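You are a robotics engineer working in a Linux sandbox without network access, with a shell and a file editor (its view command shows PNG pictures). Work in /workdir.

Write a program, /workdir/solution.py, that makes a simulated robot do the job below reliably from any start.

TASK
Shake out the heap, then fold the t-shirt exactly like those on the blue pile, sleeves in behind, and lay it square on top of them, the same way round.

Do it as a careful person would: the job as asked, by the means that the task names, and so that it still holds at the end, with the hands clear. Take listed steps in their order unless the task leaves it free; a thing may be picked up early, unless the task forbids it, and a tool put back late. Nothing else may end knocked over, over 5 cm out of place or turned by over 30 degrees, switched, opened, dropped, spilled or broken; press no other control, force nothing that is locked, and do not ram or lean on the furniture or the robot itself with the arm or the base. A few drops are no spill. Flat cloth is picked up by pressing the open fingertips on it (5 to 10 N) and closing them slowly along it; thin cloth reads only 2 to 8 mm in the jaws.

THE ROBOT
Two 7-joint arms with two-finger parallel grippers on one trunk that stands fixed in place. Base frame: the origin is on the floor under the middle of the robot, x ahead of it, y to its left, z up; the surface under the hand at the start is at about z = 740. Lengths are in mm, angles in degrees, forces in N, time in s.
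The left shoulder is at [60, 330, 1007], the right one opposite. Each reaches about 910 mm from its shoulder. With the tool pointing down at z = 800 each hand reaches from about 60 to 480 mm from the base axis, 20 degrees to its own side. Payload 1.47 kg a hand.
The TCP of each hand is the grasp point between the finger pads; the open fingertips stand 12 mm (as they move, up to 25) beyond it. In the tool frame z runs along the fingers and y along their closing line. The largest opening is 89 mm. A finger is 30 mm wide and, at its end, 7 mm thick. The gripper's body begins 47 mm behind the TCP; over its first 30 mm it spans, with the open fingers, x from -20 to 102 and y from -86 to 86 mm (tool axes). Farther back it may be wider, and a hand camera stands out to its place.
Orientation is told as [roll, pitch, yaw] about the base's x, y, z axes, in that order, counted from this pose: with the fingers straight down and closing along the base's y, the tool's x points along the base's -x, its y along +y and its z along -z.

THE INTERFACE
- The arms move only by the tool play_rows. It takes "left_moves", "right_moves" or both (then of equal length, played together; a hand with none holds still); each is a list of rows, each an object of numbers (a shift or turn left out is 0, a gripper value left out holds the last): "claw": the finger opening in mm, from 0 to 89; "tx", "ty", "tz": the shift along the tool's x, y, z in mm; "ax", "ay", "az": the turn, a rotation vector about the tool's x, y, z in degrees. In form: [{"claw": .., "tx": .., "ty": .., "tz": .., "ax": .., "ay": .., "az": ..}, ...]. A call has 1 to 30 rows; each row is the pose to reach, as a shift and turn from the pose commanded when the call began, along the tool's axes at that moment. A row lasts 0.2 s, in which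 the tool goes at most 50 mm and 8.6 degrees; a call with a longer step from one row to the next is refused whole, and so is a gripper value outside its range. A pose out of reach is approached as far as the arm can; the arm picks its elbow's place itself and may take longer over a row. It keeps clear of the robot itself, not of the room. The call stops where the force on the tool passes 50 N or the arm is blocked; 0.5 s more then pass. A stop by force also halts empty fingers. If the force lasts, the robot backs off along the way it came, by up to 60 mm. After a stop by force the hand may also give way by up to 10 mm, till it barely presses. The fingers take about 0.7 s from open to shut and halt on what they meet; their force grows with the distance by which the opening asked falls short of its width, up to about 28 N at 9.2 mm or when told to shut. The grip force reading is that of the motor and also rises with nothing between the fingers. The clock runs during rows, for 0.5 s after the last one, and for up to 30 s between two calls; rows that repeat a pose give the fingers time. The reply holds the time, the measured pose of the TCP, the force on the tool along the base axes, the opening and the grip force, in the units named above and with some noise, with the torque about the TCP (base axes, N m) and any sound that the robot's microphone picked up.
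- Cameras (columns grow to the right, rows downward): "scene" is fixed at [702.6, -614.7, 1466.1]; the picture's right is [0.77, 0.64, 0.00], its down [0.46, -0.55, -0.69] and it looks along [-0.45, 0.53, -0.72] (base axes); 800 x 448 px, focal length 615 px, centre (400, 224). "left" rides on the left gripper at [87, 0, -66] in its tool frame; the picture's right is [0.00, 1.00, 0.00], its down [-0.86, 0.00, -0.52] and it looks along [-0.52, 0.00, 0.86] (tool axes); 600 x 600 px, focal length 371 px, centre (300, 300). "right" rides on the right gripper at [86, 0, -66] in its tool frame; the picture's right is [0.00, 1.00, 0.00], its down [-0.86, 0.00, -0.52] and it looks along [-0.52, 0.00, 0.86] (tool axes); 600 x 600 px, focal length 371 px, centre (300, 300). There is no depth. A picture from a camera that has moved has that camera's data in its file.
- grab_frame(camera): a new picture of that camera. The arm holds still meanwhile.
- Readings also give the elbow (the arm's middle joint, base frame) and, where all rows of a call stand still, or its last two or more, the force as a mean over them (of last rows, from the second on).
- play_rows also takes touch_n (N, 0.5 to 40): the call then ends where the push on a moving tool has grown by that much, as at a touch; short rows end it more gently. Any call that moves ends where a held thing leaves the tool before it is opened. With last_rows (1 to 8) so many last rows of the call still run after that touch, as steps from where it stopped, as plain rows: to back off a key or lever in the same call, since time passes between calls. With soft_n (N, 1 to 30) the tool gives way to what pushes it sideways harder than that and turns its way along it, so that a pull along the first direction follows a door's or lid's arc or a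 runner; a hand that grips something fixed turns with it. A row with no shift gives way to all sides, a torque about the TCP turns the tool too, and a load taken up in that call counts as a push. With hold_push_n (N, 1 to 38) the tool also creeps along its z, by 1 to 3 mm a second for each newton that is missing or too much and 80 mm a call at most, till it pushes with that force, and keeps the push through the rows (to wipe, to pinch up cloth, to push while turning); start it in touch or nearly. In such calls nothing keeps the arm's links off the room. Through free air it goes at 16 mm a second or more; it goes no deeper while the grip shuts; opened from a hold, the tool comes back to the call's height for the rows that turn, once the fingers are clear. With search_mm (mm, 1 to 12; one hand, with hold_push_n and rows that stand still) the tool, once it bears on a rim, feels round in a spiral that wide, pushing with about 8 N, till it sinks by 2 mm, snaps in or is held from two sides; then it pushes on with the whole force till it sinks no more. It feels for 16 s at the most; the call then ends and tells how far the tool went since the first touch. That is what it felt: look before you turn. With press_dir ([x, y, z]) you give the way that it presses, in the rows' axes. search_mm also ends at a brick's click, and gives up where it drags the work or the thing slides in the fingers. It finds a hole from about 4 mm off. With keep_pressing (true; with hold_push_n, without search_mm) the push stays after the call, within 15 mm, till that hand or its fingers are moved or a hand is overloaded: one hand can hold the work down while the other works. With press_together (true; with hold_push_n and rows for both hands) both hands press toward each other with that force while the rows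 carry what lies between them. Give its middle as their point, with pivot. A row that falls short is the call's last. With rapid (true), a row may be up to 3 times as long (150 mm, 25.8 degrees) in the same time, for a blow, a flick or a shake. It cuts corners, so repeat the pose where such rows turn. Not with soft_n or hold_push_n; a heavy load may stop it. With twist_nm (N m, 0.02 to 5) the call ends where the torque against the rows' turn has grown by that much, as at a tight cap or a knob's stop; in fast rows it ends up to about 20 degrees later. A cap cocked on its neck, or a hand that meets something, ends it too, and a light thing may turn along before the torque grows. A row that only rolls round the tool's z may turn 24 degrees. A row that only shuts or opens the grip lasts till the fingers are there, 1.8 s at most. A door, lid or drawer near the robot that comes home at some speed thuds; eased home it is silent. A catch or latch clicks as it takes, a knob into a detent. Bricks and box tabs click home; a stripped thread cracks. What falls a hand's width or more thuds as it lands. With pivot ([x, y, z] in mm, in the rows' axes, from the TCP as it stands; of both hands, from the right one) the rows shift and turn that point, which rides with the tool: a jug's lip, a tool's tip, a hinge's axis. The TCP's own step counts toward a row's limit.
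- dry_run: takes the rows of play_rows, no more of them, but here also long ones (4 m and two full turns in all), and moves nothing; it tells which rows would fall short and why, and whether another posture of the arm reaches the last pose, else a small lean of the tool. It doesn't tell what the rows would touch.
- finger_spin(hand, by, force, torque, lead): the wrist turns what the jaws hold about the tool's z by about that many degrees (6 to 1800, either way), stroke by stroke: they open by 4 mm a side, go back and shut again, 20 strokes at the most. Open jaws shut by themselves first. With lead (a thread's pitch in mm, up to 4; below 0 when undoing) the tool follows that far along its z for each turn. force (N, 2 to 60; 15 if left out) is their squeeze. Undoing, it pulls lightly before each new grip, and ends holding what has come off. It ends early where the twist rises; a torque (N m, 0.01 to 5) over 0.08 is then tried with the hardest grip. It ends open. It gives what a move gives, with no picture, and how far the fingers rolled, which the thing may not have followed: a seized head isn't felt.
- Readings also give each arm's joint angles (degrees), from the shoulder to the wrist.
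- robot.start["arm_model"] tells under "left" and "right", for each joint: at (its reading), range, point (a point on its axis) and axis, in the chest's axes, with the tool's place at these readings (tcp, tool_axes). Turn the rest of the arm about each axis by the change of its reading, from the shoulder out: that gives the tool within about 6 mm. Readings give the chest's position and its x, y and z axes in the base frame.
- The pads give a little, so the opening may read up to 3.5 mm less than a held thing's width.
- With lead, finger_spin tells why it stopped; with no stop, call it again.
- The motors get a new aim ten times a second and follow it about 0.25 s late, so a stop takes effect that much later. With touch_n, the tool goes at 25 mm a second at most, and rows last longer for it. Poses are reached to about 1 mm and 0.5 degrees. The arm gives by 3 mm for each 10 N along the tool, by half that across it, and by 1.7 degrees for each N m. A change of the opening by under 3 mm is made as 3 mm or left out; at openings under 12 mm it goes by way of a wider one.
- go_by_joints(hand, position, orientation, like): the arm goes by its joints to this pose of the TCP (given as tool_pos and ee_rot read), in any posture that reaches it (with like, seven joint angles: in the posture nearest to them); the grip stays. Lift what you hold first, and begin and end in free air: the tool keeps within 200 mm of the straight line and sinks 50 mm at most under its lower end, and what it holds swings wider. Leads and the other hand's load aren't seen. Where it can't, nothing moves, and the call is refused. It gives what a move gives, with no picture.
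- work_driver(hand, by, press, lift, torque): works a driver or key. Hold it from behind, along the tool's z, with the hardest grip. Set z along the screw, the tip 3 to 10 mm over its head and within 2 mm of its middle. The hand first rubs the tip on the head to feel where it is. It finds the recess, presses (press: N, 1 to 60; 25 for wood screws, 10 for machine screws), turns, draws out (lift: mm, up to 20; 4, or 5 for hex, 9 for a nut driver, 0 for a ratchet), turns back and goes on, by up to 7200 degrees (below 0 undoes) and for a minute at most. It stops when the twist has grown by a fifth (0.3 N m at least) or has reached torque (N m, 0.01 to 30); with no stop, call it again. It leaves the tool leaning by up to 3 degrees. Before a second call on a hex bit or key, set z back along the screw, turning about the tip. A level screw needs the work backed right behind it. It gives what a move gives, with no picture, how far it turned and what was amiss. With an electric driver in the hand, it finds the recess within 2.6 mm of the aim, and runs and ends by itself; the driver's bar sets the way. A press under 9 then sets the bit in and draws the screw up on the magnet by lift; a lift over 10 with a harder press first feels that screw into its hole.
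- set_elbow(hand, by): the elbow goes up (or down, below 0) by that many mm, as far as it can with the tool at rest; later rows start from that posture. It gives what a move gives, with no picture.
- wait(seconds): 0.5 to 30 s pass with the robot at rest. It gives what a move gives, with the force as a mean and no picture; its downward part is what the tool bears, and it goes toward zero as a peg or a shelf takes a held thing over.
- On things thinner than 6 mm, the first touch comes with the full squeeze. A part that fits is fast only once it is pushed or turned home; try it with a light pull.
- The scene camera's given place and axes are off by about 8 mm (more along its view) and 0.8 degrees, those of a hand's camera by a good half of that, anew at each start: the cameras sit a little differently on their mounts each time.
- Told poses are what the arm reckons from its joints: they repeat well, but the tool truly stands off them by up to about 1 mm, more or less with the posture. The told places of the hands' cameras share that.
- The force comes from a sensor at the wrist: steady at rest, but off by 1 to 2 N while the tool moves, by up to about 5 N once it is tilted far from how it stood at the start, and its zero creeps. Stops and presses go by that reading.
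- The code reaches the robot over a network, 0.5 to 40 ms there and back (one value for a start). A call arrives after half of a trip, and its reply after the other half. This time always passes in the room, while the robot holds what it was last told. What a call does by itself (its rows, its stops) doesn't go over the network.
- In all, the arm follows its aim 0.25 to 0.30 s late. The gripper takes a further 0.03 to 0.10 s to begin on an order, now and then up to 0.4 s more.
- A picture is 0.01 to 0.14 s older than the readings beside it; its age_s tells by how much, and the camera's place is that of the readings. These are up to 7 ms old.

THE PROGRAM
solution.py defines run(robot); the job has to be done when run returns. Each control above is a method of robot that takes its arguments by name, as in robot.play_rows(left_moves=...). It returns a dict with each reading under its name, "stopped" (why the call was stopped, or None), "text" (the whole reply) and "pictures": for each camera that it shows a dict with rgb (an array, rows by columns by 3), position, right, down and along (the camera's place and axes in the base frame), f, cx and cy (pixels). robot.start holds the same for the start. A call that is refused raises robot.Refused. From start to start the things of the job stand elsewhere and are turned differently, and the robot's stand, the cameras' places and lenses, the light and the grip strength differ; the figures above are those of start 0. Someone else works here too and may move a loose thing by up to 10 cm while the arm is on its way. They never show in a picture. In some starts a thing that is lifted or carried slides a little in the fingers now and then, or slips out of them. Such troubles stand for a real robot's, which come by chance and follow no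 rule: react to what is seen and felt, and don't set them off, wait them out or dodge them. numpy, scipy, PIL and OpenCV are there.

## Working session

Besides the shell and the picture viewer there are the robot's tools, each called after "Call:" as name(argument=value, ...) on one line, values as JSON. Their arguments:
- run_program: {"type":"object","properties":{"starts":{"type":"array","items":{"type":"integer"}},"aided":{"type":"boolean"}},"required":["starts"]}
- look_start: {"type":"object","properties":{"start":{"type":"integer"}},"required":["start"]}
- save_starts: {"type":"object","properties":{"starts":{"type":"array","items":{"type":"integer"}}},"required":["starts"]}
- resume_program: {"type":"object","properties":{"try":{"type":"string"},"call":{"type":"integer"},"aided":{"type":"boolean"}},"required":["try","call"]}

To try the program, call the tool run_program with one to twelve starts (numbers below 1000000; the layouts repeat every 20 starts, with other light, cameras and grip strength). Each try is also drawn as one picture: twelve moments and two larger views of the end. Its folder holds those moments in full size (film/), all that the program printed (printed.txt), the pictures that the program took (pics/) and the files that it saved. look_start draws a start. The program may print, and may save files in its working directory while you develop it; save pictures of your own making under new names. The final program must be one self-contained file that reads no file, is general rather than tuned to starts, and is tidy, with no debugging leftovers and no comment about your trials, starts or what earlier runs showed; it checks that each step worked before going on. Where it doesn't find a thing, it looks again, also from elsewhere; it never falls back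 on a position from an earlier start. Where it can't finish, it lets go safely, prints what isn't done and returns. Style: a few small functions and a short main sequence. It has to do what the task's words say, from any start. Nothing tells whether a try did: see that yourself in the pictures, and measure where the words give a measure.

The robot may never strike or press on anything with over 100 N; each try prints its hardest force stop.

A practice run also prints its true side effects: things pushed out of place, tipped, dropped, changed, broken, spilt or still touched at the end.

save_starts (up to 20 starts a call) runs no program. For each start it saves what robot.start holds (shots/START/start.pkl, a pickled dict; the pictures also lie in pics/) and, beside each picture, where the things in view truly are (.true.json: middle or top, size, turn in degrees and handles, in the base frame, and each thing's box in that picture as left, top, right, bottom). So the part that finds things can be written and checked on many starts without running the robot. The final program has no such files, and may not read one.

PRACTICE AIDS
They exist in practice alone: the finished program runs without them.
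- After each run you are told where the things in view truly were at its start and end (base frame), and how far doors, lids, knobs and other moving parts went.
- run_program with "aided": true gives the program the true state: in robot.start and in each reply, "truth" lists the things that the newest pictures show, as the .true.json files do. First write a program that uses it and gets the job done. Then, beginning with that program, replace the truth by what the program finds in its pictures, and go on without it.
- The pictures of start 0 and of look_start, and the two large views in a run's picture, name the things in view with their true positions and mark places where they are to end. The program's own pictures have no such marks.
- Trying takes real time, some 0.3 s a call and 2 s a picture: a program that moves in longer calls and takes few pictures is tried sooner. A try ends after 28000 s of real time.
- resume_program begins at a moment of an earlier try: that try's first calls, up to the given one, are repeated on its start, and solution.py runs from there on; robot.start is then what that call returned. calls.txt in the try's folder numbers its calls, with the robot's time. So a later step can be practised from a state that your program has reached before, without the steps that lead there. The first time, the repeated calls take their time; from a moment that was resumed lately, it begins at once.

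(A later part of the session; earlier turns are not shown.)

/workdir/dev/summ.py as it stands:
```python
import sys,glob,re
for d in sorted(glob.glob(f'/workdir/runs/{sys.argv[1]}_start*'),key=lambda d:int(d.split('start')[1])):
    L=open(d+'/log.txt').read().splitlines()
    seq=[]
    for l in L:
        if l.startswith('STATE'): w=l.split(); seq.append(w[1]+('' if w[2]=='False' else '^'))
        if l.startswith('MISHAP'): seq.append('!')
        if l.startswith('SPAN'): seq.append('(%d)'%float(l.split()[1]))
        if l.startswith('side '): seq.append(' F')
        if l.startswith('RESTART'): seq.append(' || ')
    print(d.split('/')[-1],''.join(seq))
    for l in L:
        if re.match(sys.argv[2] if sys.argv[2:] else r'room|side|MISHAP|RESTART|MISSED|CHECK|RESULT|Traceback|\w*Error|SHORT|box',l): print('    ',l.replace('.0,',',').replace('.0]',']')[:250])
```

Call:
run_program(starts=[133,153,131,120,121,124,125,126,127,136,138,123], aided=true)

```text
start 133: the program ran to its end; ended at 571 s after 247 calls; force stops 0; side effects: none; picture: runs/066_start133/film.png
truly, at the start (base frame, mm): blue painting t-shirt middle [615.0, -213.0, 775.0], its own corners (two of the hem, then the upper outer ends) [[608.0, -257.0, 741.0], [588.0, -207.0, 742.0], [605.0, -97.0, 741.0], [673.0, -253.0, 741.0]], the middle of its top edge [616.0, -183.0, 796.0], 18% lying open; folded painting t-shirt middle [468.0, 146.0, 771.0], turned -84.0 degrees; folded painting t-shirt middle [480.0, 154.0, 750.0], turned -87.0 degrees
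truly, at the end (base frame, mm): blue painting t-shirt middle [449.0, 153.0, 798.0], its own corners (two of the hem, then the upper outer ends) [[504.0, 216.0, 799.0], [518.0, 124.0, 788.0], [500.0, 138.0, 789.0], [487.0, 187.0, 794.0]], the middle of its top edge [568.0, 156.0, 783.0], 28% lying open; folded painting t-shirt middle [468.0, 146.0, 771.0], turned -84.0 degrees; folded painting t-shirt middle [480.0, 154.0, 750.0], turned -87.0 degrees

start 153: the program ran to its end; ended at 653 s after 268 calls; force stops 0; side effects: none; picture: runs/066_start153/film.png
truly, at the start (base frame, mm): blue painting t-shirt middle [615.0, -213.0, 775.0], its own corners (two of the hem, then the upper outer ends) [[608.0, -256.0, 741.0], [588.0, -207.0, 742.0], [606.0, -97.0, 741.0], [673.0, -252.0, 741.0]], the middle of its top edge [616.0, -183.0, 796.0], 18% lying open; folded painting t-shirt middle [468.0, 146.0, 771.0], turned -84.0 degrees; folded painting t-shirt middle [480.0, 154.0, 750.0], turned -87.0 degrees
truly, at the end (base frame, mm): blue painting t-shirt middle [451.0, 150.0, 800.0], its own corners (two of the hem, then the upper outer ends) [[521.0, 183.0, 790.0], [517.0, 102.0, 788.0], [513.0, 96.0, 798.0], [499.0, 146.0, 808.0]], the middle of its top edge [571.0, 171.0, 783.0], 29% lying open; folded painting t-shirt middle [468.0, 146.0, 771.0], turned -84.0 degrees; folded painting t-shirt middle [480.0, 154.0, 750.0], turned -87.0 degrees

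start 131: the program ran to its end; ended at 678 s after 282 calls; force stops 0; side effects: none; picture: runs/066_start131/film.png
truly, at the start (base frame, mm): blue painting t-shirt middle [512.0, -209.0, 772.0], its own corners (two of the hem, then the upper outer ends) [[591.0, -205.0, 741.0], [519.0, -214.0, 741.0], [463.0, -111.0, 741.0], [567.0, -286.0, 741.0]], the middle of its top edge [428.0, -187.0, 745.0], 21% lying open; folded painting t-shirt middle [481.0, 62.0, 771.0], turned -77.0 degrees; folded painting t-shirt middle [492.0, 74.0, 750.0], turned -80.0 degrees; washing basket middle [798.0, 136.0, 782.0], turned 90.0 degrees
truly, at the end (base frame, mm): blue painting t-shirt middle [462.0, 55.0, 801.0], its own corners (two of the hem, then the upper outer ends) [[514.0, 120.0, 791.0], [520.0, 39.0, 805.0], [513.0, 40.0, 806.0], [466.0, 83.0, 801.0]], the middle of its top edge [582.0, 69.0, 783.0], 28% lying open; folded painting t-shirt middle [481.0, 62.0, 771.0], turned -77.0 degrees; folded painting t-shirt middle [492.0, 74.0, 750.0], turned -80.0 degrees

start 120: the program ran to its end; ended at 743 s after 320 calls; force stops 0; side effects: none; picture: runs/066_start120/film.png
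truly, at the start (base frame, mm): blue painting t-shirt middle [512.0, -259.0, 772.0], its own corners (two of the hem, then the upper outer ends) [[591.0, -255.0, 741.0], [519.0, -264.0, 741.0], [463.0, -161.0, 741.0], [567.0, -336.0, 741.0]], the middle of its top edge [428.0, -237.0, 745.0], 21% lying open; folded painting t-shirt middle [370.0, 54.0, 771.0], turned -113.0 degrees; folded painting t-shirt middle [379.0, 58.0, 750.0], turned -116.0 degrees
truly, at the end (base frame, mm): blue painting t-shirt middle [360.0, 71.0, 799.0], its own corners (two of the hem, then the upper outer ends) [[434.0, 79.0, 801.0], [384.0, 39.0, 785.0], [379.0, 15.0, 801.0], [396.0, 46.0, 787.0]], the middle of its top edge [473.0, 23.0, 783.0], 28% lying open; folded painting t-shirt middle [370.0, 54.0, 771.0], turned -113.0 degrees; folded painting t-shirt middle [379.0, 58.0, 750.0], turned -116.0 degrees

start 121: the program ran to its end; ended at 885 s after 367 calls; force stops 0; side effects: none; picture: runs/066_start121/film.png
truly, at the start (base frame, mm): blue painting t-shirt middle [512.0, -209.0, 772.0], its own corners (two of the hem, then the upper outer ends) [[591.0, -204.0, 741.0], [519.0, -213.0, 741.0], [463.0, -111.0, 741.0], [567.0, -286.0, 741.0]], the middle of its top edge [428.0, -187.0, 745.0], 21% lying open; folded painting t-shirt middle [422.0, 51.0, 771.0], turned -109.0 degrees; folded painting t-shirt middle [432.0, 54.0, 750.0], turned -112.0 degrees
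truly, at the end (base frame, mm): blue painting t-shirt middle [415.0, 57.0, 801.0], its own corners (two of the hem, then the upper outer ends) [[492.0, 93.0, 783.0], [468.0, 10.0, 798.0], [454.0, 29.0, 796.0], [455.0, 90.0, 791.0]], the middle of its top edge [532.0, 16.0, 781.0], 28% lying open; folded painting t-shirt middle [422.0, 51.0, 771.0], turned -109.0 degrees; folded painting t-shirt middle [432.0, 54.0, 750.0], turned -112.0 degrees

start 124: the program ran to its end; ended at 625 s after 267 calls; force stops 0; side effects: none; picture: runs/066_start124/film.png
truly, at the start (base frame, mm): blue painting t-shirt middle [515.0, -137.0, 775.0], its own corners (two of the hem, then the upper outer ends) [[522.0, -93.0, 741.0], [542.0, -143.0, 742.0], [525.0, -252.0, 741.0], [457.0, -97.0, 741.0]], the middle of its top edge [514.0, -167.0, 796.0], 18% lying open; folded painting t-shirt middle [431.0, 165.0, 771.0], turned -104.0 degrees; folded painting t-shirt middle [441.0, 164.0, 750.0], turned -107.0 degrees
truly, at the end (base frame, mm): blue painting t-shirt middle [417.0, 173.0, 799.0], its own corners (two of the hem, then the upper outer ends) [[484.0, 198.0, 794.0], [462.0, 131.0, 787.0], [452.0, 150.0, 784.0], [444.0, 167.0, 787.0]], the middle of its top edge [539.0, 142.0, 783.0], 29% lying open; folded painting t-shirt middle [431.0, 165.0, 771.0], turned -104.0 degrees; folded painting t-shirt middle [441.0, 164.0, 750.0], turned -107.0 degrees

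start 125: the program ran to its end; ended at 597 s after 252 calls; force stops 0; side effects: none; picture: runs/066_start125/film.png
truly, at the start (base frame, mm): blue painting t-shirt middle [515.0, -187.0, 775.0], its own corners (two of the hem, then the upper outer ends) [[522.0, -143.0, 741.0], [542.0, -193.0, 742.0], [525.0, -302.0, 741.0], [457.0, -147.0, 741.0]], the middle of its top edge [514.0, -217.0, 796.0], 18% lying open; folded painting t-shirt middle [437.0, 121.0, 771.0], turned -76.0 degrees; folded painting t-shirt middle [447.0, 133.0, 750.0], turned -79.0 degrees
truly, at the end (base frame, mm): blue painting t-shirt middle [415.0, 121.0, 800.0], its own corners (two of the hem, then the upper outer ends) [[469.0, 174.0, 791.0], [462.0, 114.0, 786.0], [461.0, 118.0, 797.0], [440.0, 125.0, 785.0]], the middle of its top edge [529.0, 148.0, 783.0], 27% lying open; folded painting t-shirt middle [437.0, 121.0, 771.0], turned -76.0 degrees; folded painting t-shirt middle [447.0, 133.0, 750.0], turned -79.0 degrees

start 126: the program ran to its end; ended at 565 s after 246 calls; force stops 0; side effects: none; picture: runs/066_start126/film.png
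truly, at the start (base frame, mm): blue painting t-shirt middle [515.0, -263.0, 775.0], its own corners (two of the hem, then the upper outer ends) [[508.0, -307.0, 741.0], [488.0, -257.0, 742.0], [506.0, -147.0, 741.0], [573.0, -302.0, 741.0]], the middle of its top edge [516.0, -233.0, 796.0], 18% lying open; folded painting t-shirt middle [350.0, 76.0, 771.0], turned -83.0 degrees; folded painting t-shirt middle [362.0, 85.0, 750.0], turned -86.0 degrees; washing basket middle [807.0, 50.0, 782.0], turned 90.0 degrees
truly, at the end (base frame, mm): blue painting t-shirt middle [337.0, 77.0, 796.0], its own corners (two of the hem, then the upper outer ends) [[375.0, 128.0, 802.0], [405.0, 25.0, 786.0], [403.0, 61.0, 783.0], [387.0, 83.0, 785.0]], the middle of its top edge [460.0, 85.0, 784.0], 29% lying open; folded painting t-shirt middle [351.0, 76.0, 771.0], turned -83.0 degrees; folded painting t-shirt middle [362.0, 85.0, 750.0], turned -86.0 degrees

start 127: the program ran to its end; ended at 512 s after 213 calls; force stops 0; side effects: none; picture: runs/066_start127/film.png
truly, at the start (base frame, mm): blue painting t-shirt middle [518.0, -241.0, 772.0], its own corners (two of the hem, then the upper outer ends) [[439.0, -245.0, 741.0], [511.0, -236.0, 741.0], [567.0, -339.0, 741.0], [463.0, -164.0, 741.0]], the middle of its top edge [602.0, -263.0, 745.0], 20% lying open; folded painting t-shirt middle [379.0, 36.0, 771.0], turned -61.0 degrees; folded painting t-shirt middle [385.0, 41.0, 750.0], turned -64.0 degrees
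truly, at the end (base frame, mm): blue painting t-shirt middle [358.0, 37.0, 799.0], its own corners (two of the hem, then the upper outer ends) [[392.0, 96.0, 786.0], [395.0, 5.0, 789.0], [407.0, 28.0, 787.0], [389.0, 75.0, 796.0]], the middle of its top edge [472.0, 94.0, 783.0], 29% lying open; folded painting t-shirt middle [379.0, 36.0, 771.0], turned -61.0 degrees; folded painting t-shirt middle [385.0, 41.0, 750.0], turned -64.0 degrees

start 136: the program ran to its end; ended at 1276 s after 523 calls; force stops 0; side effects: none; picture: runs/066_start136/film.png
truly, at the start (base frame, mm): blue painting t-shirt middle [515.0, -237.0, 775.0], its own corners (two of the hem, then the upper outer ends) [[522.0, -193.0, 741.0], [542.0, -243.0, 742.0], [525.0, -353.0, 741.0], [457.0, -197.0, 741.0]], the middle of its top edge [514.0, -267.0, 796.0], 18% lying open; folded painting t-shirt middle [392.0, 6.0, 771.0], turned -104.0 degrees; folded painting t-shirt middle [402.0, 6.0, 750.0], turned -107.0 degrees
truly, at the end (base frame, mm): blue painting t-shirt middle [376.0, 17.0, 799.0], its own corners (two of the hem, then the upper outer ends) [[442.0, 48.0, 789.0], [405.0, -18.0, 787.0], [408.0, -28.0, 792.0], [409.0, 12.0, 783.0]], the middle of its top edge [494.0, -27.0, 783.0], 27% lying open; folded painting t-shirt middle [392.0, 6.0, 771.0], turned -104.0 degrees; folded painting t-shirt middle [402.0, 6.0, 750.0], turned -107.0 degrees
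Starting over: the shirt does not lie straight for folding

start 138: the program ran to its end; ended at 599 s after 249 calls; force stops 0; side effects: none; picture: runs/066_start138/film.png
truly, at the start (base frame, mm): blue painting t-shirt middle [565.0, -163.0, 775.0], its own corners (two of the hem, then the upper outer ends) [[558.0, -207.0, 741.0], [538.0, -157.0, 742.0], [556.0, -47.0, 741.0], [623.0, -202.0, 741.0]], the middle of its top edge [566.0, -133.0, 796.0], 18% lying open; folded painting t-shirt middle [430.0, 110.0, 771.0], turned -78.0 degrees
truly, at the end (base frame, mm): blue painting t-shirt middle [416.0, 102.0, 801.0], its own corners (two of the hem, then the upper outer ends) [[469.0, 168.0, 783.0], [476.0, 79.0, 789.0], [481.0, 100.0, 789.0], [475.0, 114.0, 798.0]], the middle of its top edge [530.0, 134.0, 783.0], 29% lying open; folded painting t-shirt middle [430.0, 110.0, 771.0], turned -78.0 degrees

start 123: the program ran to its end; ended at 649 s after 272 calls; force stops 0; side effects: none; picture: runs/066_start123/film.png
truly, at the start (base frame, mm): blue painting t-shirt middle [518.0, -291.0, 772.0], its own corners (two of the hem, then the upper outer ends) [[439.0, -295.0, 741.0], [511.0, -286.0, 741.0], [567.0, -389.0, 741.0], [463.0, -214.0, 741.0]], the middle of its top edge [602.0, -313.0, 745.0], 20% lying open; folded painting t-shirt middle [371.0, -23.0, 771.0], turned -75.0 degrees; folded painting t-shirt middle [381.0, -11.0, 750.0], turned -78.0 degrees; washing basket middle [770.0, 60.0, 782.0], turned 89.0 degrees
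truly, at the end (base frame, mm): blue painting t-shirt middle [353.0, -20.0, 799.0], its own corners (two of the hem, then the upper outer ends) [[383.0, 36.0, 785.0], [390.0, -45.0, 788.0], [399.0, -21.0, 782.0], [382.0, 14.0, 784.0]], the middle of its top edge [478.0, 3.0, 783.0], 29% lying open; folded painting t-shirt middle [371.0, -23.0, 771.0], turned -75.0 degrees; folded painting t-shirt middle [381.0, -10.0, 750.0], turned -78.0 degrees
```

```bash
cd /workdir; python3 dev/summ.py 066 | cut -c1-250; grep -h -E "^(TOP|calibration)" runs/066*/log.txt; O=-f python3 dev/show4.py $(cd runs; ls -d 066*)
```

```text
066_start120 sS(499)R(467)r(518)sS(514)R(408)H(311)T(233)H^(303)V^(405)H(308)N^(311) F F
     room 184.0 -78.0 -826.0
     side -1 [662.53, -340.74] -3.13 5.43 [-3.15, 146.99] [[176, 187], [199, 196], [200, 182], [163, 161], [162, 162], [162, 162], [161, 163]] neck [2, 10]
     side 1 [677.35, -209.36] -4.65 5.48 [-0.74, 146.27] [[83, 180], [86, 207], [87, 197], [88, 160], [88, 160], [88, 159], [85, 158]] neck [-2, 11]
     box [693.76, -222.63] -4.54 [179.4, 439.79] [-0.19, 148.34] [[90, 74], [89, 85], [88, 79], [89, 79], [89, 80], [90, 82], [89, 89]] neck [-3, 16]
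     CHECK [11.55, 5.76] [-106.1, -119.59] [92.2, 120.25] 681 [-1.67, 23.79] 564 [3.07, 37.47] [189.09, 228.98]
     RESULT {'corners': [[87, 110], [67, -105], [-105, -92], [-91, 105]], 'neck': [-12, -107], 'own': [[-48, -49], [8, -19], [32, -24], [-3, -27]], 'top': 827, 'est': [[-2, -2], -1]}
066_start121 sssssS(451)R^(341)H^(245)V^(344)H(339)s^S(517)R(365)H^(283)V^(396)H(301)N^(302) F F
     room 186.0 -80.0 -778.0
     side -1 [662.7, -322.53] -1.51 4.93 [3.06, 142.28] [[163, 173], [190, 195], [190, 192], [159, 156], [157, 155], [158, 157], [158, 158]] neck [1, 13]
     side 1 [688.86, -196.75] -2.86 3.9 [2.63, 148.31] [[70, 172], [71, 241], [74, 214], [81, 157], [84, 160], [84, 159], [81, 160]] neck [3, 11]
     box [701.5, -208.99] -1.68 [173.1, 437.81] [1.73, 149.64] [[76, 83], [74, 87], [82, 86], [85, 86], [87, 86], [85, 86], [79, 83]] neck [-1, 16]
     CHECK [9.87, 6.11] [-103.8, -120.04] [92.01, 115.94] 623 [2.29, 28.58] 545 [3.49, 37.15] [187.88, 227.86]
     RESULT {'corners': [[86, 97], [80, -102], [-99, -90], [-89, 100]], 'neck': [-3, -115], 'own': [[-63, -53], [24, -57], [10, -37], [-48, -19]], 'top': 831, 'est': [[-2, -3], -1]}
066_start123 sS^(402)R^(373)H(305)h^(291)T(233)H^(280)V^(425)H(294)N^(297) F F
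     room 180.0 -144.0 -876.0
     side -1 [674.69, -382.1] 0.36 4.54 [3.32, 149.64] [[176, 174], [191, 215], [189, 205], [160, 163], [160, 162], [160, 162], [163, 161]] neck [-0, 9]
     side 1 [682.92, -247.47] 0.27 3.34 [2.01, 144.45] [[84, 172], [86, 246], [88, 210], [89, 161], [89, 159], [87, 159], [85, 157]] neck [-2, 8]
     box [696.55, -237.84] 3.67 [178.66, 432.86] [10.16, 145.55] [[74, 86], [78, 88], [81, 87], [83, 86], [87, 86], [89, 88], [89, 89]] neck [13, 10]
     CHECK [11.06, 7.61] [-95.8, -120.76] [104.52, 122.18] 596 [14.96, 23.51] 551 [5.47, 36.39] [186.92, 229.15]
     RESULT {'corners': [[-91, 109], [87, 108], [100, -94], [-78, -102]], 'neck': [3, -110], 'own': [[-54, -27], [26, -13], [5, -28], [-33, -20]], 'top': 828, 'est': [[-4, 2], -1]}
066_start124 ssS(512)R(466)H(291)T(234)H^(284)V^(387)H(300)N^(304) F F
     room 180.0 -62 -732.0
     side -1 [670.38, -314.71] -1.91 7.37 [3.82, 145.22] [[163, 179], [185, 195], [179, 181], [159, 159], [159, 159], [161, 159], [163, 159]] neck [-3, 7]
     side 1 [675.05, -189.17] -1.48 5.95 [5.22, 144.16] [[76, 184], [77, 250], [79, 211], [81, 161], [82, 159], [82, 160], [81, 157]] neck [-2, 10]
     box [672.32, -205.98] -1.92 [174.51, 434.16] [3.88, 142] [[82, 86], [83, 84], [79, 84], [82, 84], [85, 86], [86, 86], [85, 86]] neck [-1, 10]
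     CHECK [2.34, 9.3] [-95.53, -121.36] [92.05, 123.55] 709 [3.6, 18.17] 570 [4.16, 36.68] [186.37, 228.5]
     RESULT {'corners': [[89, 104], [88, -104], [-96, -99], [-88, 109]], 'neck': [-4, -110], 'own': [[-45, -43], [25, -38], [9, -24], [-5, -12]], 'top': 825, 'est': [[0, 2], -1]}
066_start125 sS^(513)R(465)H(289)T(243)H^(282)V^(393)H(300)N^(304) F F
     room 186.0 -62 -780.0
     side -1 [663.63, -311.48] -1.61 4.02 [1.32, 141.3] [[168, 178], [194, 186], [195, 195], [159, 159], [160, 159], [158, 159], [158, 156]] neck [3, 11]
     side 1 [675.09, -206.09] -4.56 6.0 [0.24, 143.92] [[86, 185], [87, 243], [86, 209], [85, 159], [83, 160], [80, 160], [76, 157]] neck [-1, 12]
     box [676.85, -209.61] -2.9 [169.15, 436.38] [8.11, 142] [[83, 83], [84, 84], [84, 84], [84, 83], [83, 82], [82, 83], [81, 84]] neck [7, 14]
     CHECK [2.16, 10.19] [-95.45, -112.59] [89.59, 124.52] 624 [5.25, 24.56] 550 [4.9, 35.86] [186.58, 228.67]
     RESULT {'corners': [[-90, 116], [81, 115], [81, -98], [-90, -93]], 'neck': [-4, -96], 'own': [[-44, -44], [13, -23], [9, -23], [-3, -4]], 'top': 827, 'est': [[-3, -0], -1]}
066_start126 ssS(453)R(251)T(287)H^(272)V^(317)H(312)N^(308) F F
     room 182.0 -62 -830.0
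     side -1 [663.88, -290.3] 0.03 8.46 [-6.99, 143.8] [[152, 194], [182, 198], [188, 186], [158, 154], [158, 154], [159, 154], [159, 151]] neck [1, 9]
     side 1 [679.41, -183.39] -1.03 7.07 [0.97, 144.14] [[75, 180], [76, 237], [77, 208], [77, 159], [78, 158], [77, 159], [74, 160]] neck [6, 11]
     box [675.09, -202.58] -1.22 [173.07, 433.69] [-3.8, 142.65] [[85, 85], [86, 86], [85, 83], [86, 85], [87, 86], [85, 85], [86, 86]] neck [-1, 12]
     CHECK [7.36, 8.92] [-97.81, -122.97] [100.39, 120.26] 535 [0.16, 19.18] 525 [3.47, 36.25] [186.07, 228.09]
     RESULT {'corners': [[-89, 109], [79, 110], [99, -100], [-82, -112]], 'neck': [4, -109], 'own': [[-49, -30], [57, -47], [21, -50], [-3, -37]], 'top': 819, 'est': [[-2, 0], -1]}
066_start127 sS(464)R^(413)H(288)V^(458)h^(290)N^(310) F F
     room 178.0 -100.0 -832.0
     side -1 [674.09, -369.14] -4.89 4.06 [3.32, 144.05] [[165, 164], [218, 235], [188, 203], [160, 158], [159, 159], [158, 160], [162, 158]] neck [4, 9]
     side 1 [685.17, -219.24] -4.98 6.42 [6.97, 138.7] [[71, 181], [73, 252], [74, 216], [76, 160], [77, 159], [79, 160], [81, 158]] neck [10, 9]
     box [703.26, -242.3] -4.09 [180.54, 437.46] [-0.75, 141.14] [[86, 80], [85, 88], [86, 90], [88, 90], [89, 89], [90, 90], [88, 90]] neck [-5, 14]
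     CHECK [7.63, 9.76] [-100.92, -124.48] [91.93, 124.91] 680 [0.97, 17.24] 562 [5.02, 35.88] [186.58, 230.3]
     RESULT {'corners': [[-91, 106], [77, 117], [92, -99], [-100, -104]], 'neck': [-6, -109], 'own': [[-46, -40], [35, 1], [21, -21], [-29, -28]], 'top': 828, 'est': [[-6, 3], -2]}
066_start131 ssS^(415)R^(322)H(316)h^(307)T(241)H^(287)V^(442)H(298)N^(312) F F
     room 184.0 -62 -778.0
     side -1 [671.87, -297.43] 1.57 4.08 [-0.57, 148.56] [[171, 173], [193, 215], [186, 194], [160, 159], [160, 159], [159, 159], [159, 160]] neck [3, 10]
     side 1 [684.56, -172.02] 2.66 4.21 [7.68, 155.41] [[75, 167], [82, 243], [86, 215], [89, 159], [86, 159], [84, 160], [79, 162]] neck [13, 9]
     box [701.41, -187.86] 2.64 [184.08, 439.38] [10.39, 155.02] [[81, 82], [87, 89], [92, 92], [91, 90], [87, 85], [84, 80], [73, 80]] neck [11, 11]
     CHECK [9.12, 8.73] [-102.57, -108.26] [99.43, 122.77] 591 [9.52, 37.68] 549 [4.34, 35.17] [186.9, 228.08]
     RESULT {'corners': [[-97, 111], [87, 111], [69, -94], [-94, -60]], 'neck': [16, -100], 'own': [[-49, -45], [31, -33], [29, -26], [-24, 10]], 'top': 830, 'est': [[-3, 1], -2]}
066_start133 ssS(458)R(259)T(280)H^(281)V^(409)H(300)N^(295) F F
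     room 288.0 -62 -780.0
     side -1 [742.33, -291.32] 1.25 5.21 [3.71, 146.02] [[171, 167], [186, 206], [189, 193], [159, 160], [160, 159], [159, 159], [160, 158]] neck [-2, 12]
     side 1 [743.7, -183.7] 1.08 4.37 [0.93, 143.96] [[91, 181], [92, 248], [89, 209], [88, 160], [89, 159], [86, 158], [85, 159]] neck [-7, 12]
     box [752.27, -184.52] 2.79 [183.29, 435.09] [9.55, 143.95] [[83, 82], [84, 84], [85, 83], [86, 86], [89, 87], [90, 89], [91, 92]] neck [7, 14]
     CHECK [5.57, 7.21] [-99.14, -115.13] [95.65, 122.3] 630 [11.74, 23.76] 569 [6.74, 35.5] [187.13, 230.17]
     RESULT {'corners': [[-99, 110], [80, 115], [79, -103], [-95, -97]], 'neck': [1, -100], 'own': [[-66, -43], [27, -47], [11, -31], [-39, -23]], 'top': 822, 'est': [[-5, 0], -2]}
066_start136 sS^(499)R(407)h^(296)T(244)H^(291)V^(367)H(288)N^(304) F F || s^S(416)R(313)T(317)s^S(462)R(469)H(304)T(236)H^(297)V^(391)H(296)N^(301) F F
     room 180.0 -116.0 -826.0
     side -1 [673.13, -377.03] -1.76 4.05 [1.43, 146.79] [[173, 177], [200, 193], [202, 204], [160, 160], [158, 160], [159, 160], [161, 159]] neck [2, 10]
     side 1 [695.16, -217.13] -0.13 8.53 [4.35, 144.78] [[75, 161], [81, 231], [89, 227], [93, 153], [95, 154], [96, 162], [88, 156]] neck [18, 10]
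     RESTART the shirt does not lie straight for folding
     side -1 [672.16, -361.1] -0.41 4.51 [0.98, 149.27] [[165, 171], [186, 204], [188, 192], [160, 161], [161, 161], [161, 159], [162, 160]] neck [4, 11]
     side 1 [684.37, -232.98] -2.95 4.6 [-0.53, 146.91] [[87, 176], [89, 243], [90, 208], [92, 159], [93, 160], [90, 159], [82, 159]] neck [-2, 12]
     box [681.83, -240.81] -3.37 [170.29, 434.66] [9.97, 145.8] [[78, 84], [81, 84], [83, 81], [85, 81], [84, 81], [84, 82], [81, 85]] neck [16, 12]
     CHECK [4.4, 6.47] [-99.07, -118.27] [87.61, 121.36] 664 [12.59, 22.92] 545 [3.32, 36.86] [189.33, 229.79]
     RESULT {'corners': [[81, 107], [72, -109], [-89, -99], [-87, 110]], 'neck': [7, -107], 'own': [[-53, -38], [20, -18], [29, -24], [-10, -15]], 'top': 825, 'est': [[-4, -1], -1]}
066_start138 ssS(496)R(283)T(283)H^(261)V^(363)H(294)N^(305) F F
     room 236.0 -62 -732.0
     side -1 [690.68, -296.59] -0.36 6.06 [-3.41, 141.63] [[152, 178], [172, 192], [174, 166], [153, 157], [159, 157], [158, 158], [160, 154]] neck [3, 10]
     side 1 [710.13, -194.53] -1.52 7.27 [-2.93, 140.02] [[77, 165], [84, 188], [84, 162], [87, 152], [89, 160], [90, 161], [86, 160]] neck [9, 9]
     box [733.09, -205.85] -1.25 [179.61, 435.59] [0.65, 146.58] [[83, 85], [90, 89], [86, 90], [83, 89], [86, 87], [88, 86], [89, 85]] neck [1, 17]
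     CHECK [9, 7.93] [-102.38, -116.81] [99.95, 122.31] 661 [-6.84, 28.22] 557 [4.89, 35.92] [186.78, 228.77]
     RESULT {'corners': [[-85, 115], [81, 112], [90, -97], [-82, -100]], 'neck': [-3, -103], 'own': [[-49, -50], [40, -39], [20, -48], [5, -45]], 'top': 826, 'est': [[-1, 1], -1]}
066_start153 ssS(492)R(342)h^(294)T(233)H^(291)V^(409)H(296)N^(296) F F
     room 288.0 -62 -776.0
     side -1 [748.7, -295.58] 1.04 5.09 [-0.45, 146.83] [[161, 179], [186, 206], [183, 200], [158, 158], [159, 157], [158, 156], [159, 155]] neck [3, 13]
     side 1 [740.4, -178.46] 1.29 6.95 [2.75, 144.43] [[86, 196], [83, 233], [80, 202], [78, 162], [79, 159], [81, 158], [80, 157]] neck [0, 12]
     box [745.51, -187.95] 1.67 [172.61, 433.89] [1.56, 144.89] [[84, 79], [85, 81], [85, 79], [85, 80], [85, 82], [84, 86], [86, 82]] neck [3, 13]
     CHECK [9.3, 5.31] [-102.31, -113.93] [100.14, 119.02] 635 [-5.86, 27.25] 547 [5.27, 35.47] [186.02, 227.41]
     RESULT {'corners': [[-95, 109], [83, 102], [96, -73], [-103, -94]], 'neck': [-14, -105], 'own': [[-31, -57], [49, -44], [54, -40], [3, -31]], 'top': 829, 'est': [[-6, 2], -1]}
TOP 41.54
calibration 4 [0.11, 0.02, -0.03, 0.13, 2.7, -4.6, 337.82, 68.56] 1.12
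TOP 41.34
calibration 4 [-0.43, 0.07, 0.15, 1.56, 0.66, -8.9, 388.79, 62.53] 2.87
TOP 41.26
calibration 4 [0.06, 0.14, 0.22, 6.65, 0.02, -0.25, 335.54, -32.64] 4.4
TOP 41.39
calibration 4 [0.1, -0.0, -0.37, -0.6, 3.67, 0.84, 393.78, 172.21] 2.01
TOP 41.26
calibration 4 [0.4, -0.01, 0.11, 1.24, -0.97, -1.07, 402.41, 112.97] 3.84
TOP 40.59
calibration 4 [0.04, 0.13, -0.09, -3.91, 3.77, -3.42, 313.92, 73.02] 1.66
TOP 41.56
calibration 4 [0.05, -0.03, -0.21, 0.51, -1.13, -2.0, 346.15, 20.07] 1.1
TOP 40.26
calibration 4 [0.12, 0.08, 0.26, 0.73, 1.52, -2.88, 445.97, 54.75] 0.59
TOP 41.64
calibration 4 [-0.54, 0.55, 0.46, 1.2, -2.29, -0.18, 432.24, 140.03] 2.86
TOP 41.51
calibration 4 [-0.12, 0.2, 0.12, -1.41, 0.48, -5.83, 357.31, 16.13] 1.53
TOP 40.79
calibration 4 [0.02, -0.32, -0.31, -3.66, -4.14, 2.08, 395.52, 101.09] 2.55
TOP 40.74
calibration 4 [0.64, -0.26, 0.0, 0.26, 4.23, 1.02, 432.16, 143.52] 4.83
```

View /tmp/m.png

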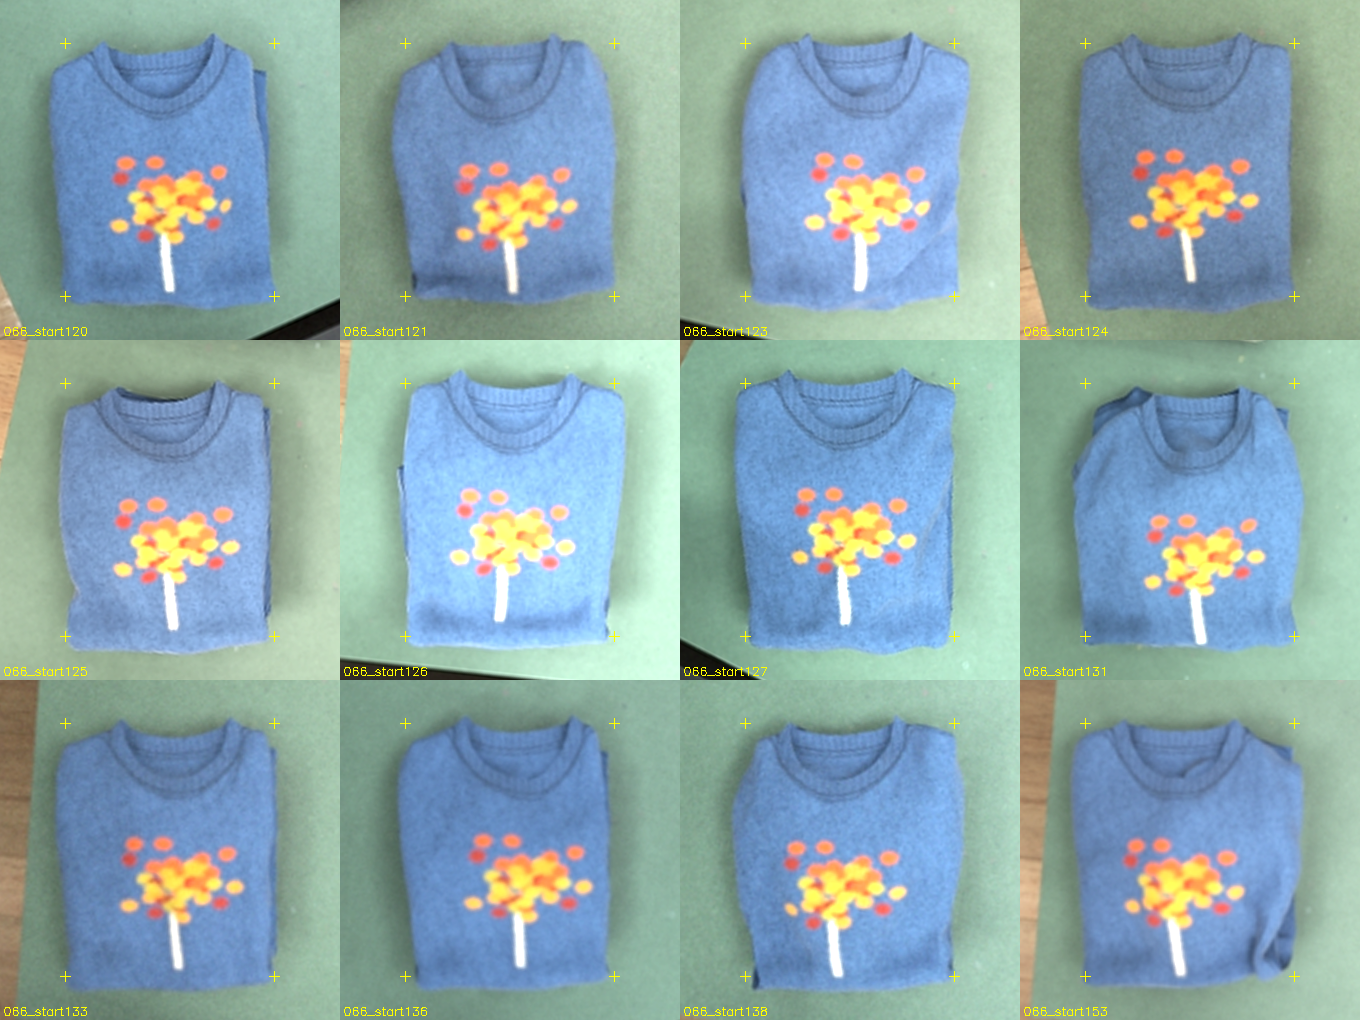

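```bash
cd /workdir; ls runs/066_start153 | grep -v -E "^(raw|plan)_" ; ls runs/066_start153/film; python3 - <<'E'
from PIL import Image
import glob
T=[]
for s in (153,131,124,138):
    f=sorted(glob.glob(f'/workdir/runs/066_start{s}/pics/*right.png'))[-1]
    T.append(Image.open(f).crop((130,60,470,440)).resize((680,760),Image.LANCZOS))
M=Image.new('RGB',(1360,1520))
for k,t in enumerate(T): M.paste(t,(680*(k%2),760*(k//2)))
M.save('/tmp/m.png')
E
```

```text
calls.txt
film
film.png
log.txt
pics
printed.txt
snap_262.png
solution.py
00_0s.png
01_28s.png
02_61s.png
03_90s.png
04_118s.png
05_152s.png
06_212s.png
07_271s.png
08_337s.png
09_418s.png
10_549s.png
11_653s.png
```

View /workdir/runs/066_start153/film.png

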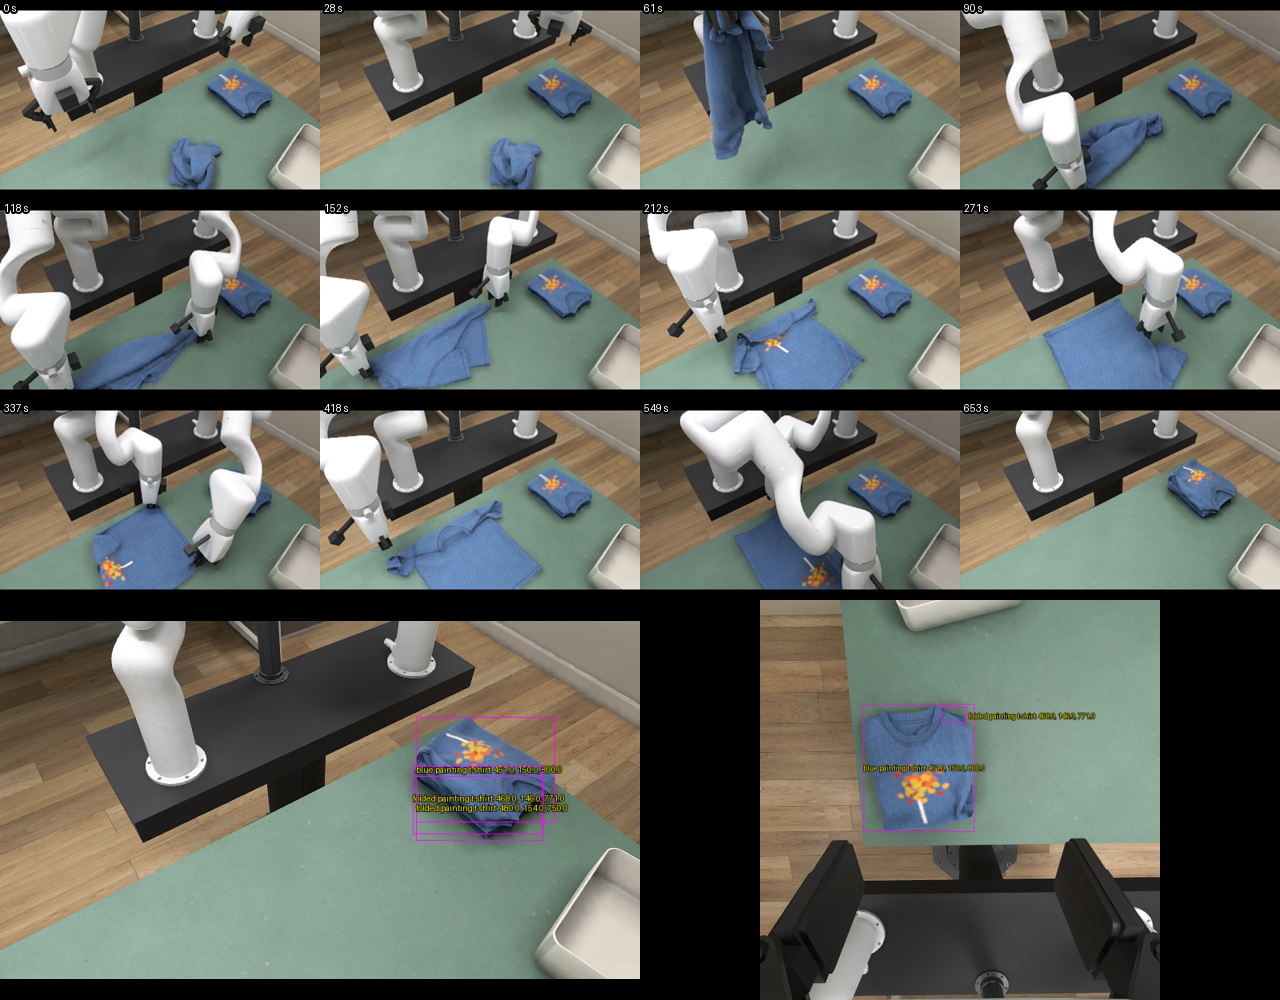

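```bash
cd /workdir; python3 - <<'E'
from PIL import Image, ImageDraw
import glob,json,numpy as np,re
T=[]
for d in sorted(glob.glob('/workdir/runs/066_*')):
    im=Image.open(sorted(glob.glob(d+'/film/*'))[-1]).convert('RGB'); a=np.array(im).astype(int)
    m=(a[...,0]-a[...,2]>120)&(a[...,0]>190); y,x=np.nonzero(m); cx,cy=np.median(x)+10,np.median(y)+35
    t=im.crop((int(cx-110),int(cy-85),int(cx+110),int(cy+85))).resize((440,340),Image.LANCZOS); ImageDraw.Draw(t).text((3,3),d[-3:]); T.append(t)
M=Image.new('RGB',(1760,1020))
for k,t in enumerate(T): M.paste(t,(440*(k%4),340*(k//4)))
M.save('/tmp/m.png')
E
```

```text
(no output)
```

View /tmp/m.png

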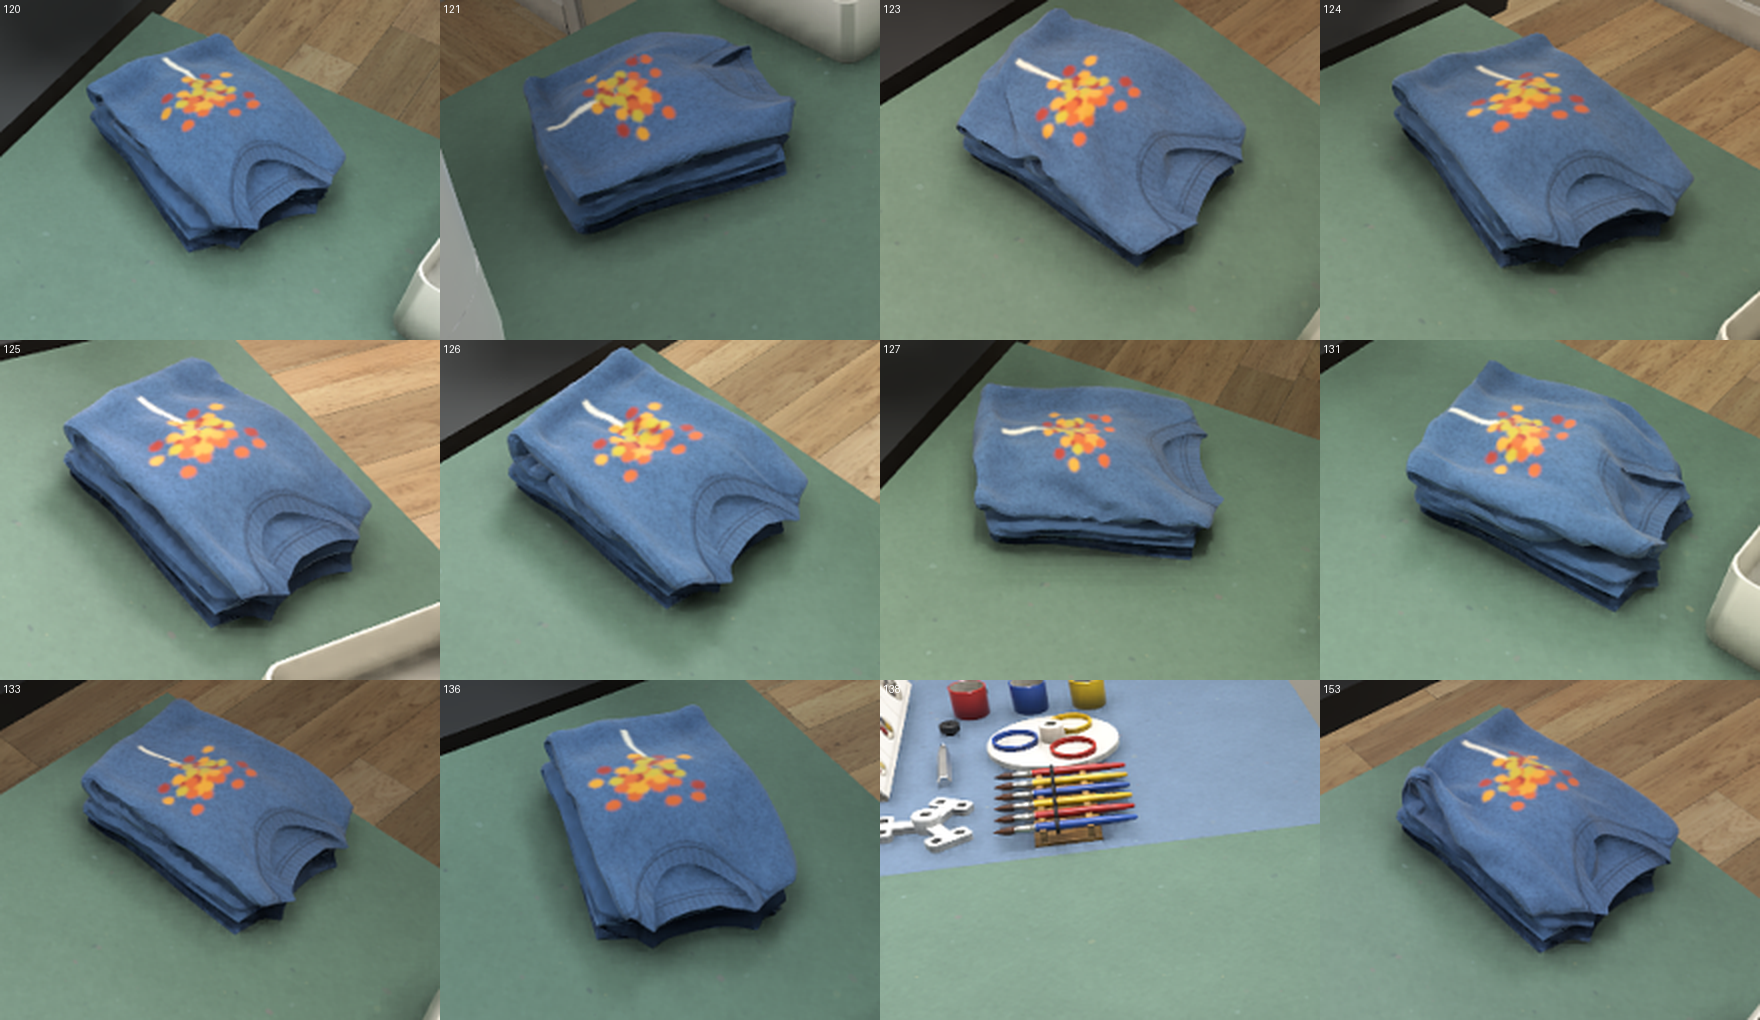

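```bash
cd /workdir; python3 - <<'E'
from PIL import Image
import glob
F=sorted(glob.glob('/workdir/runs/066_start138/raw_*.png')); print(F[:9])
T=[Image.open(f) for f in (F[0],F[6],F[7])]+[Image.open('/workdir/runs/066_start138/film/'+sorted(__import__('os').listdir('/workdir/runs/066_start138/film'))[-1]).convert('RGB').resize((680,380))]
M=Image.new('RGB',(1360,760))
for k,t in enumerate(T): M.paste(t,(680*(k%2),380*(k//2)))
M.save('/tmp/m.png')
E
```

```text
['/workdir/runs/066_start138/raw_004.png', '/workdir/runs/066_start138/raw_010.png', '/workdir/runs/066_start138/raw_012.png', '/workdir/runs/066_start138/raw_014.png', '/workdir/runs/066_start138/raw_016.png', '/workdir/runs/066_start138/raw_019.png', '/workdir/runs/066_start138/raw_021.png', '/workdir/runs/066_start138/raw_024.png', '/workdir/runs/066_start138/raw_036.png']
```

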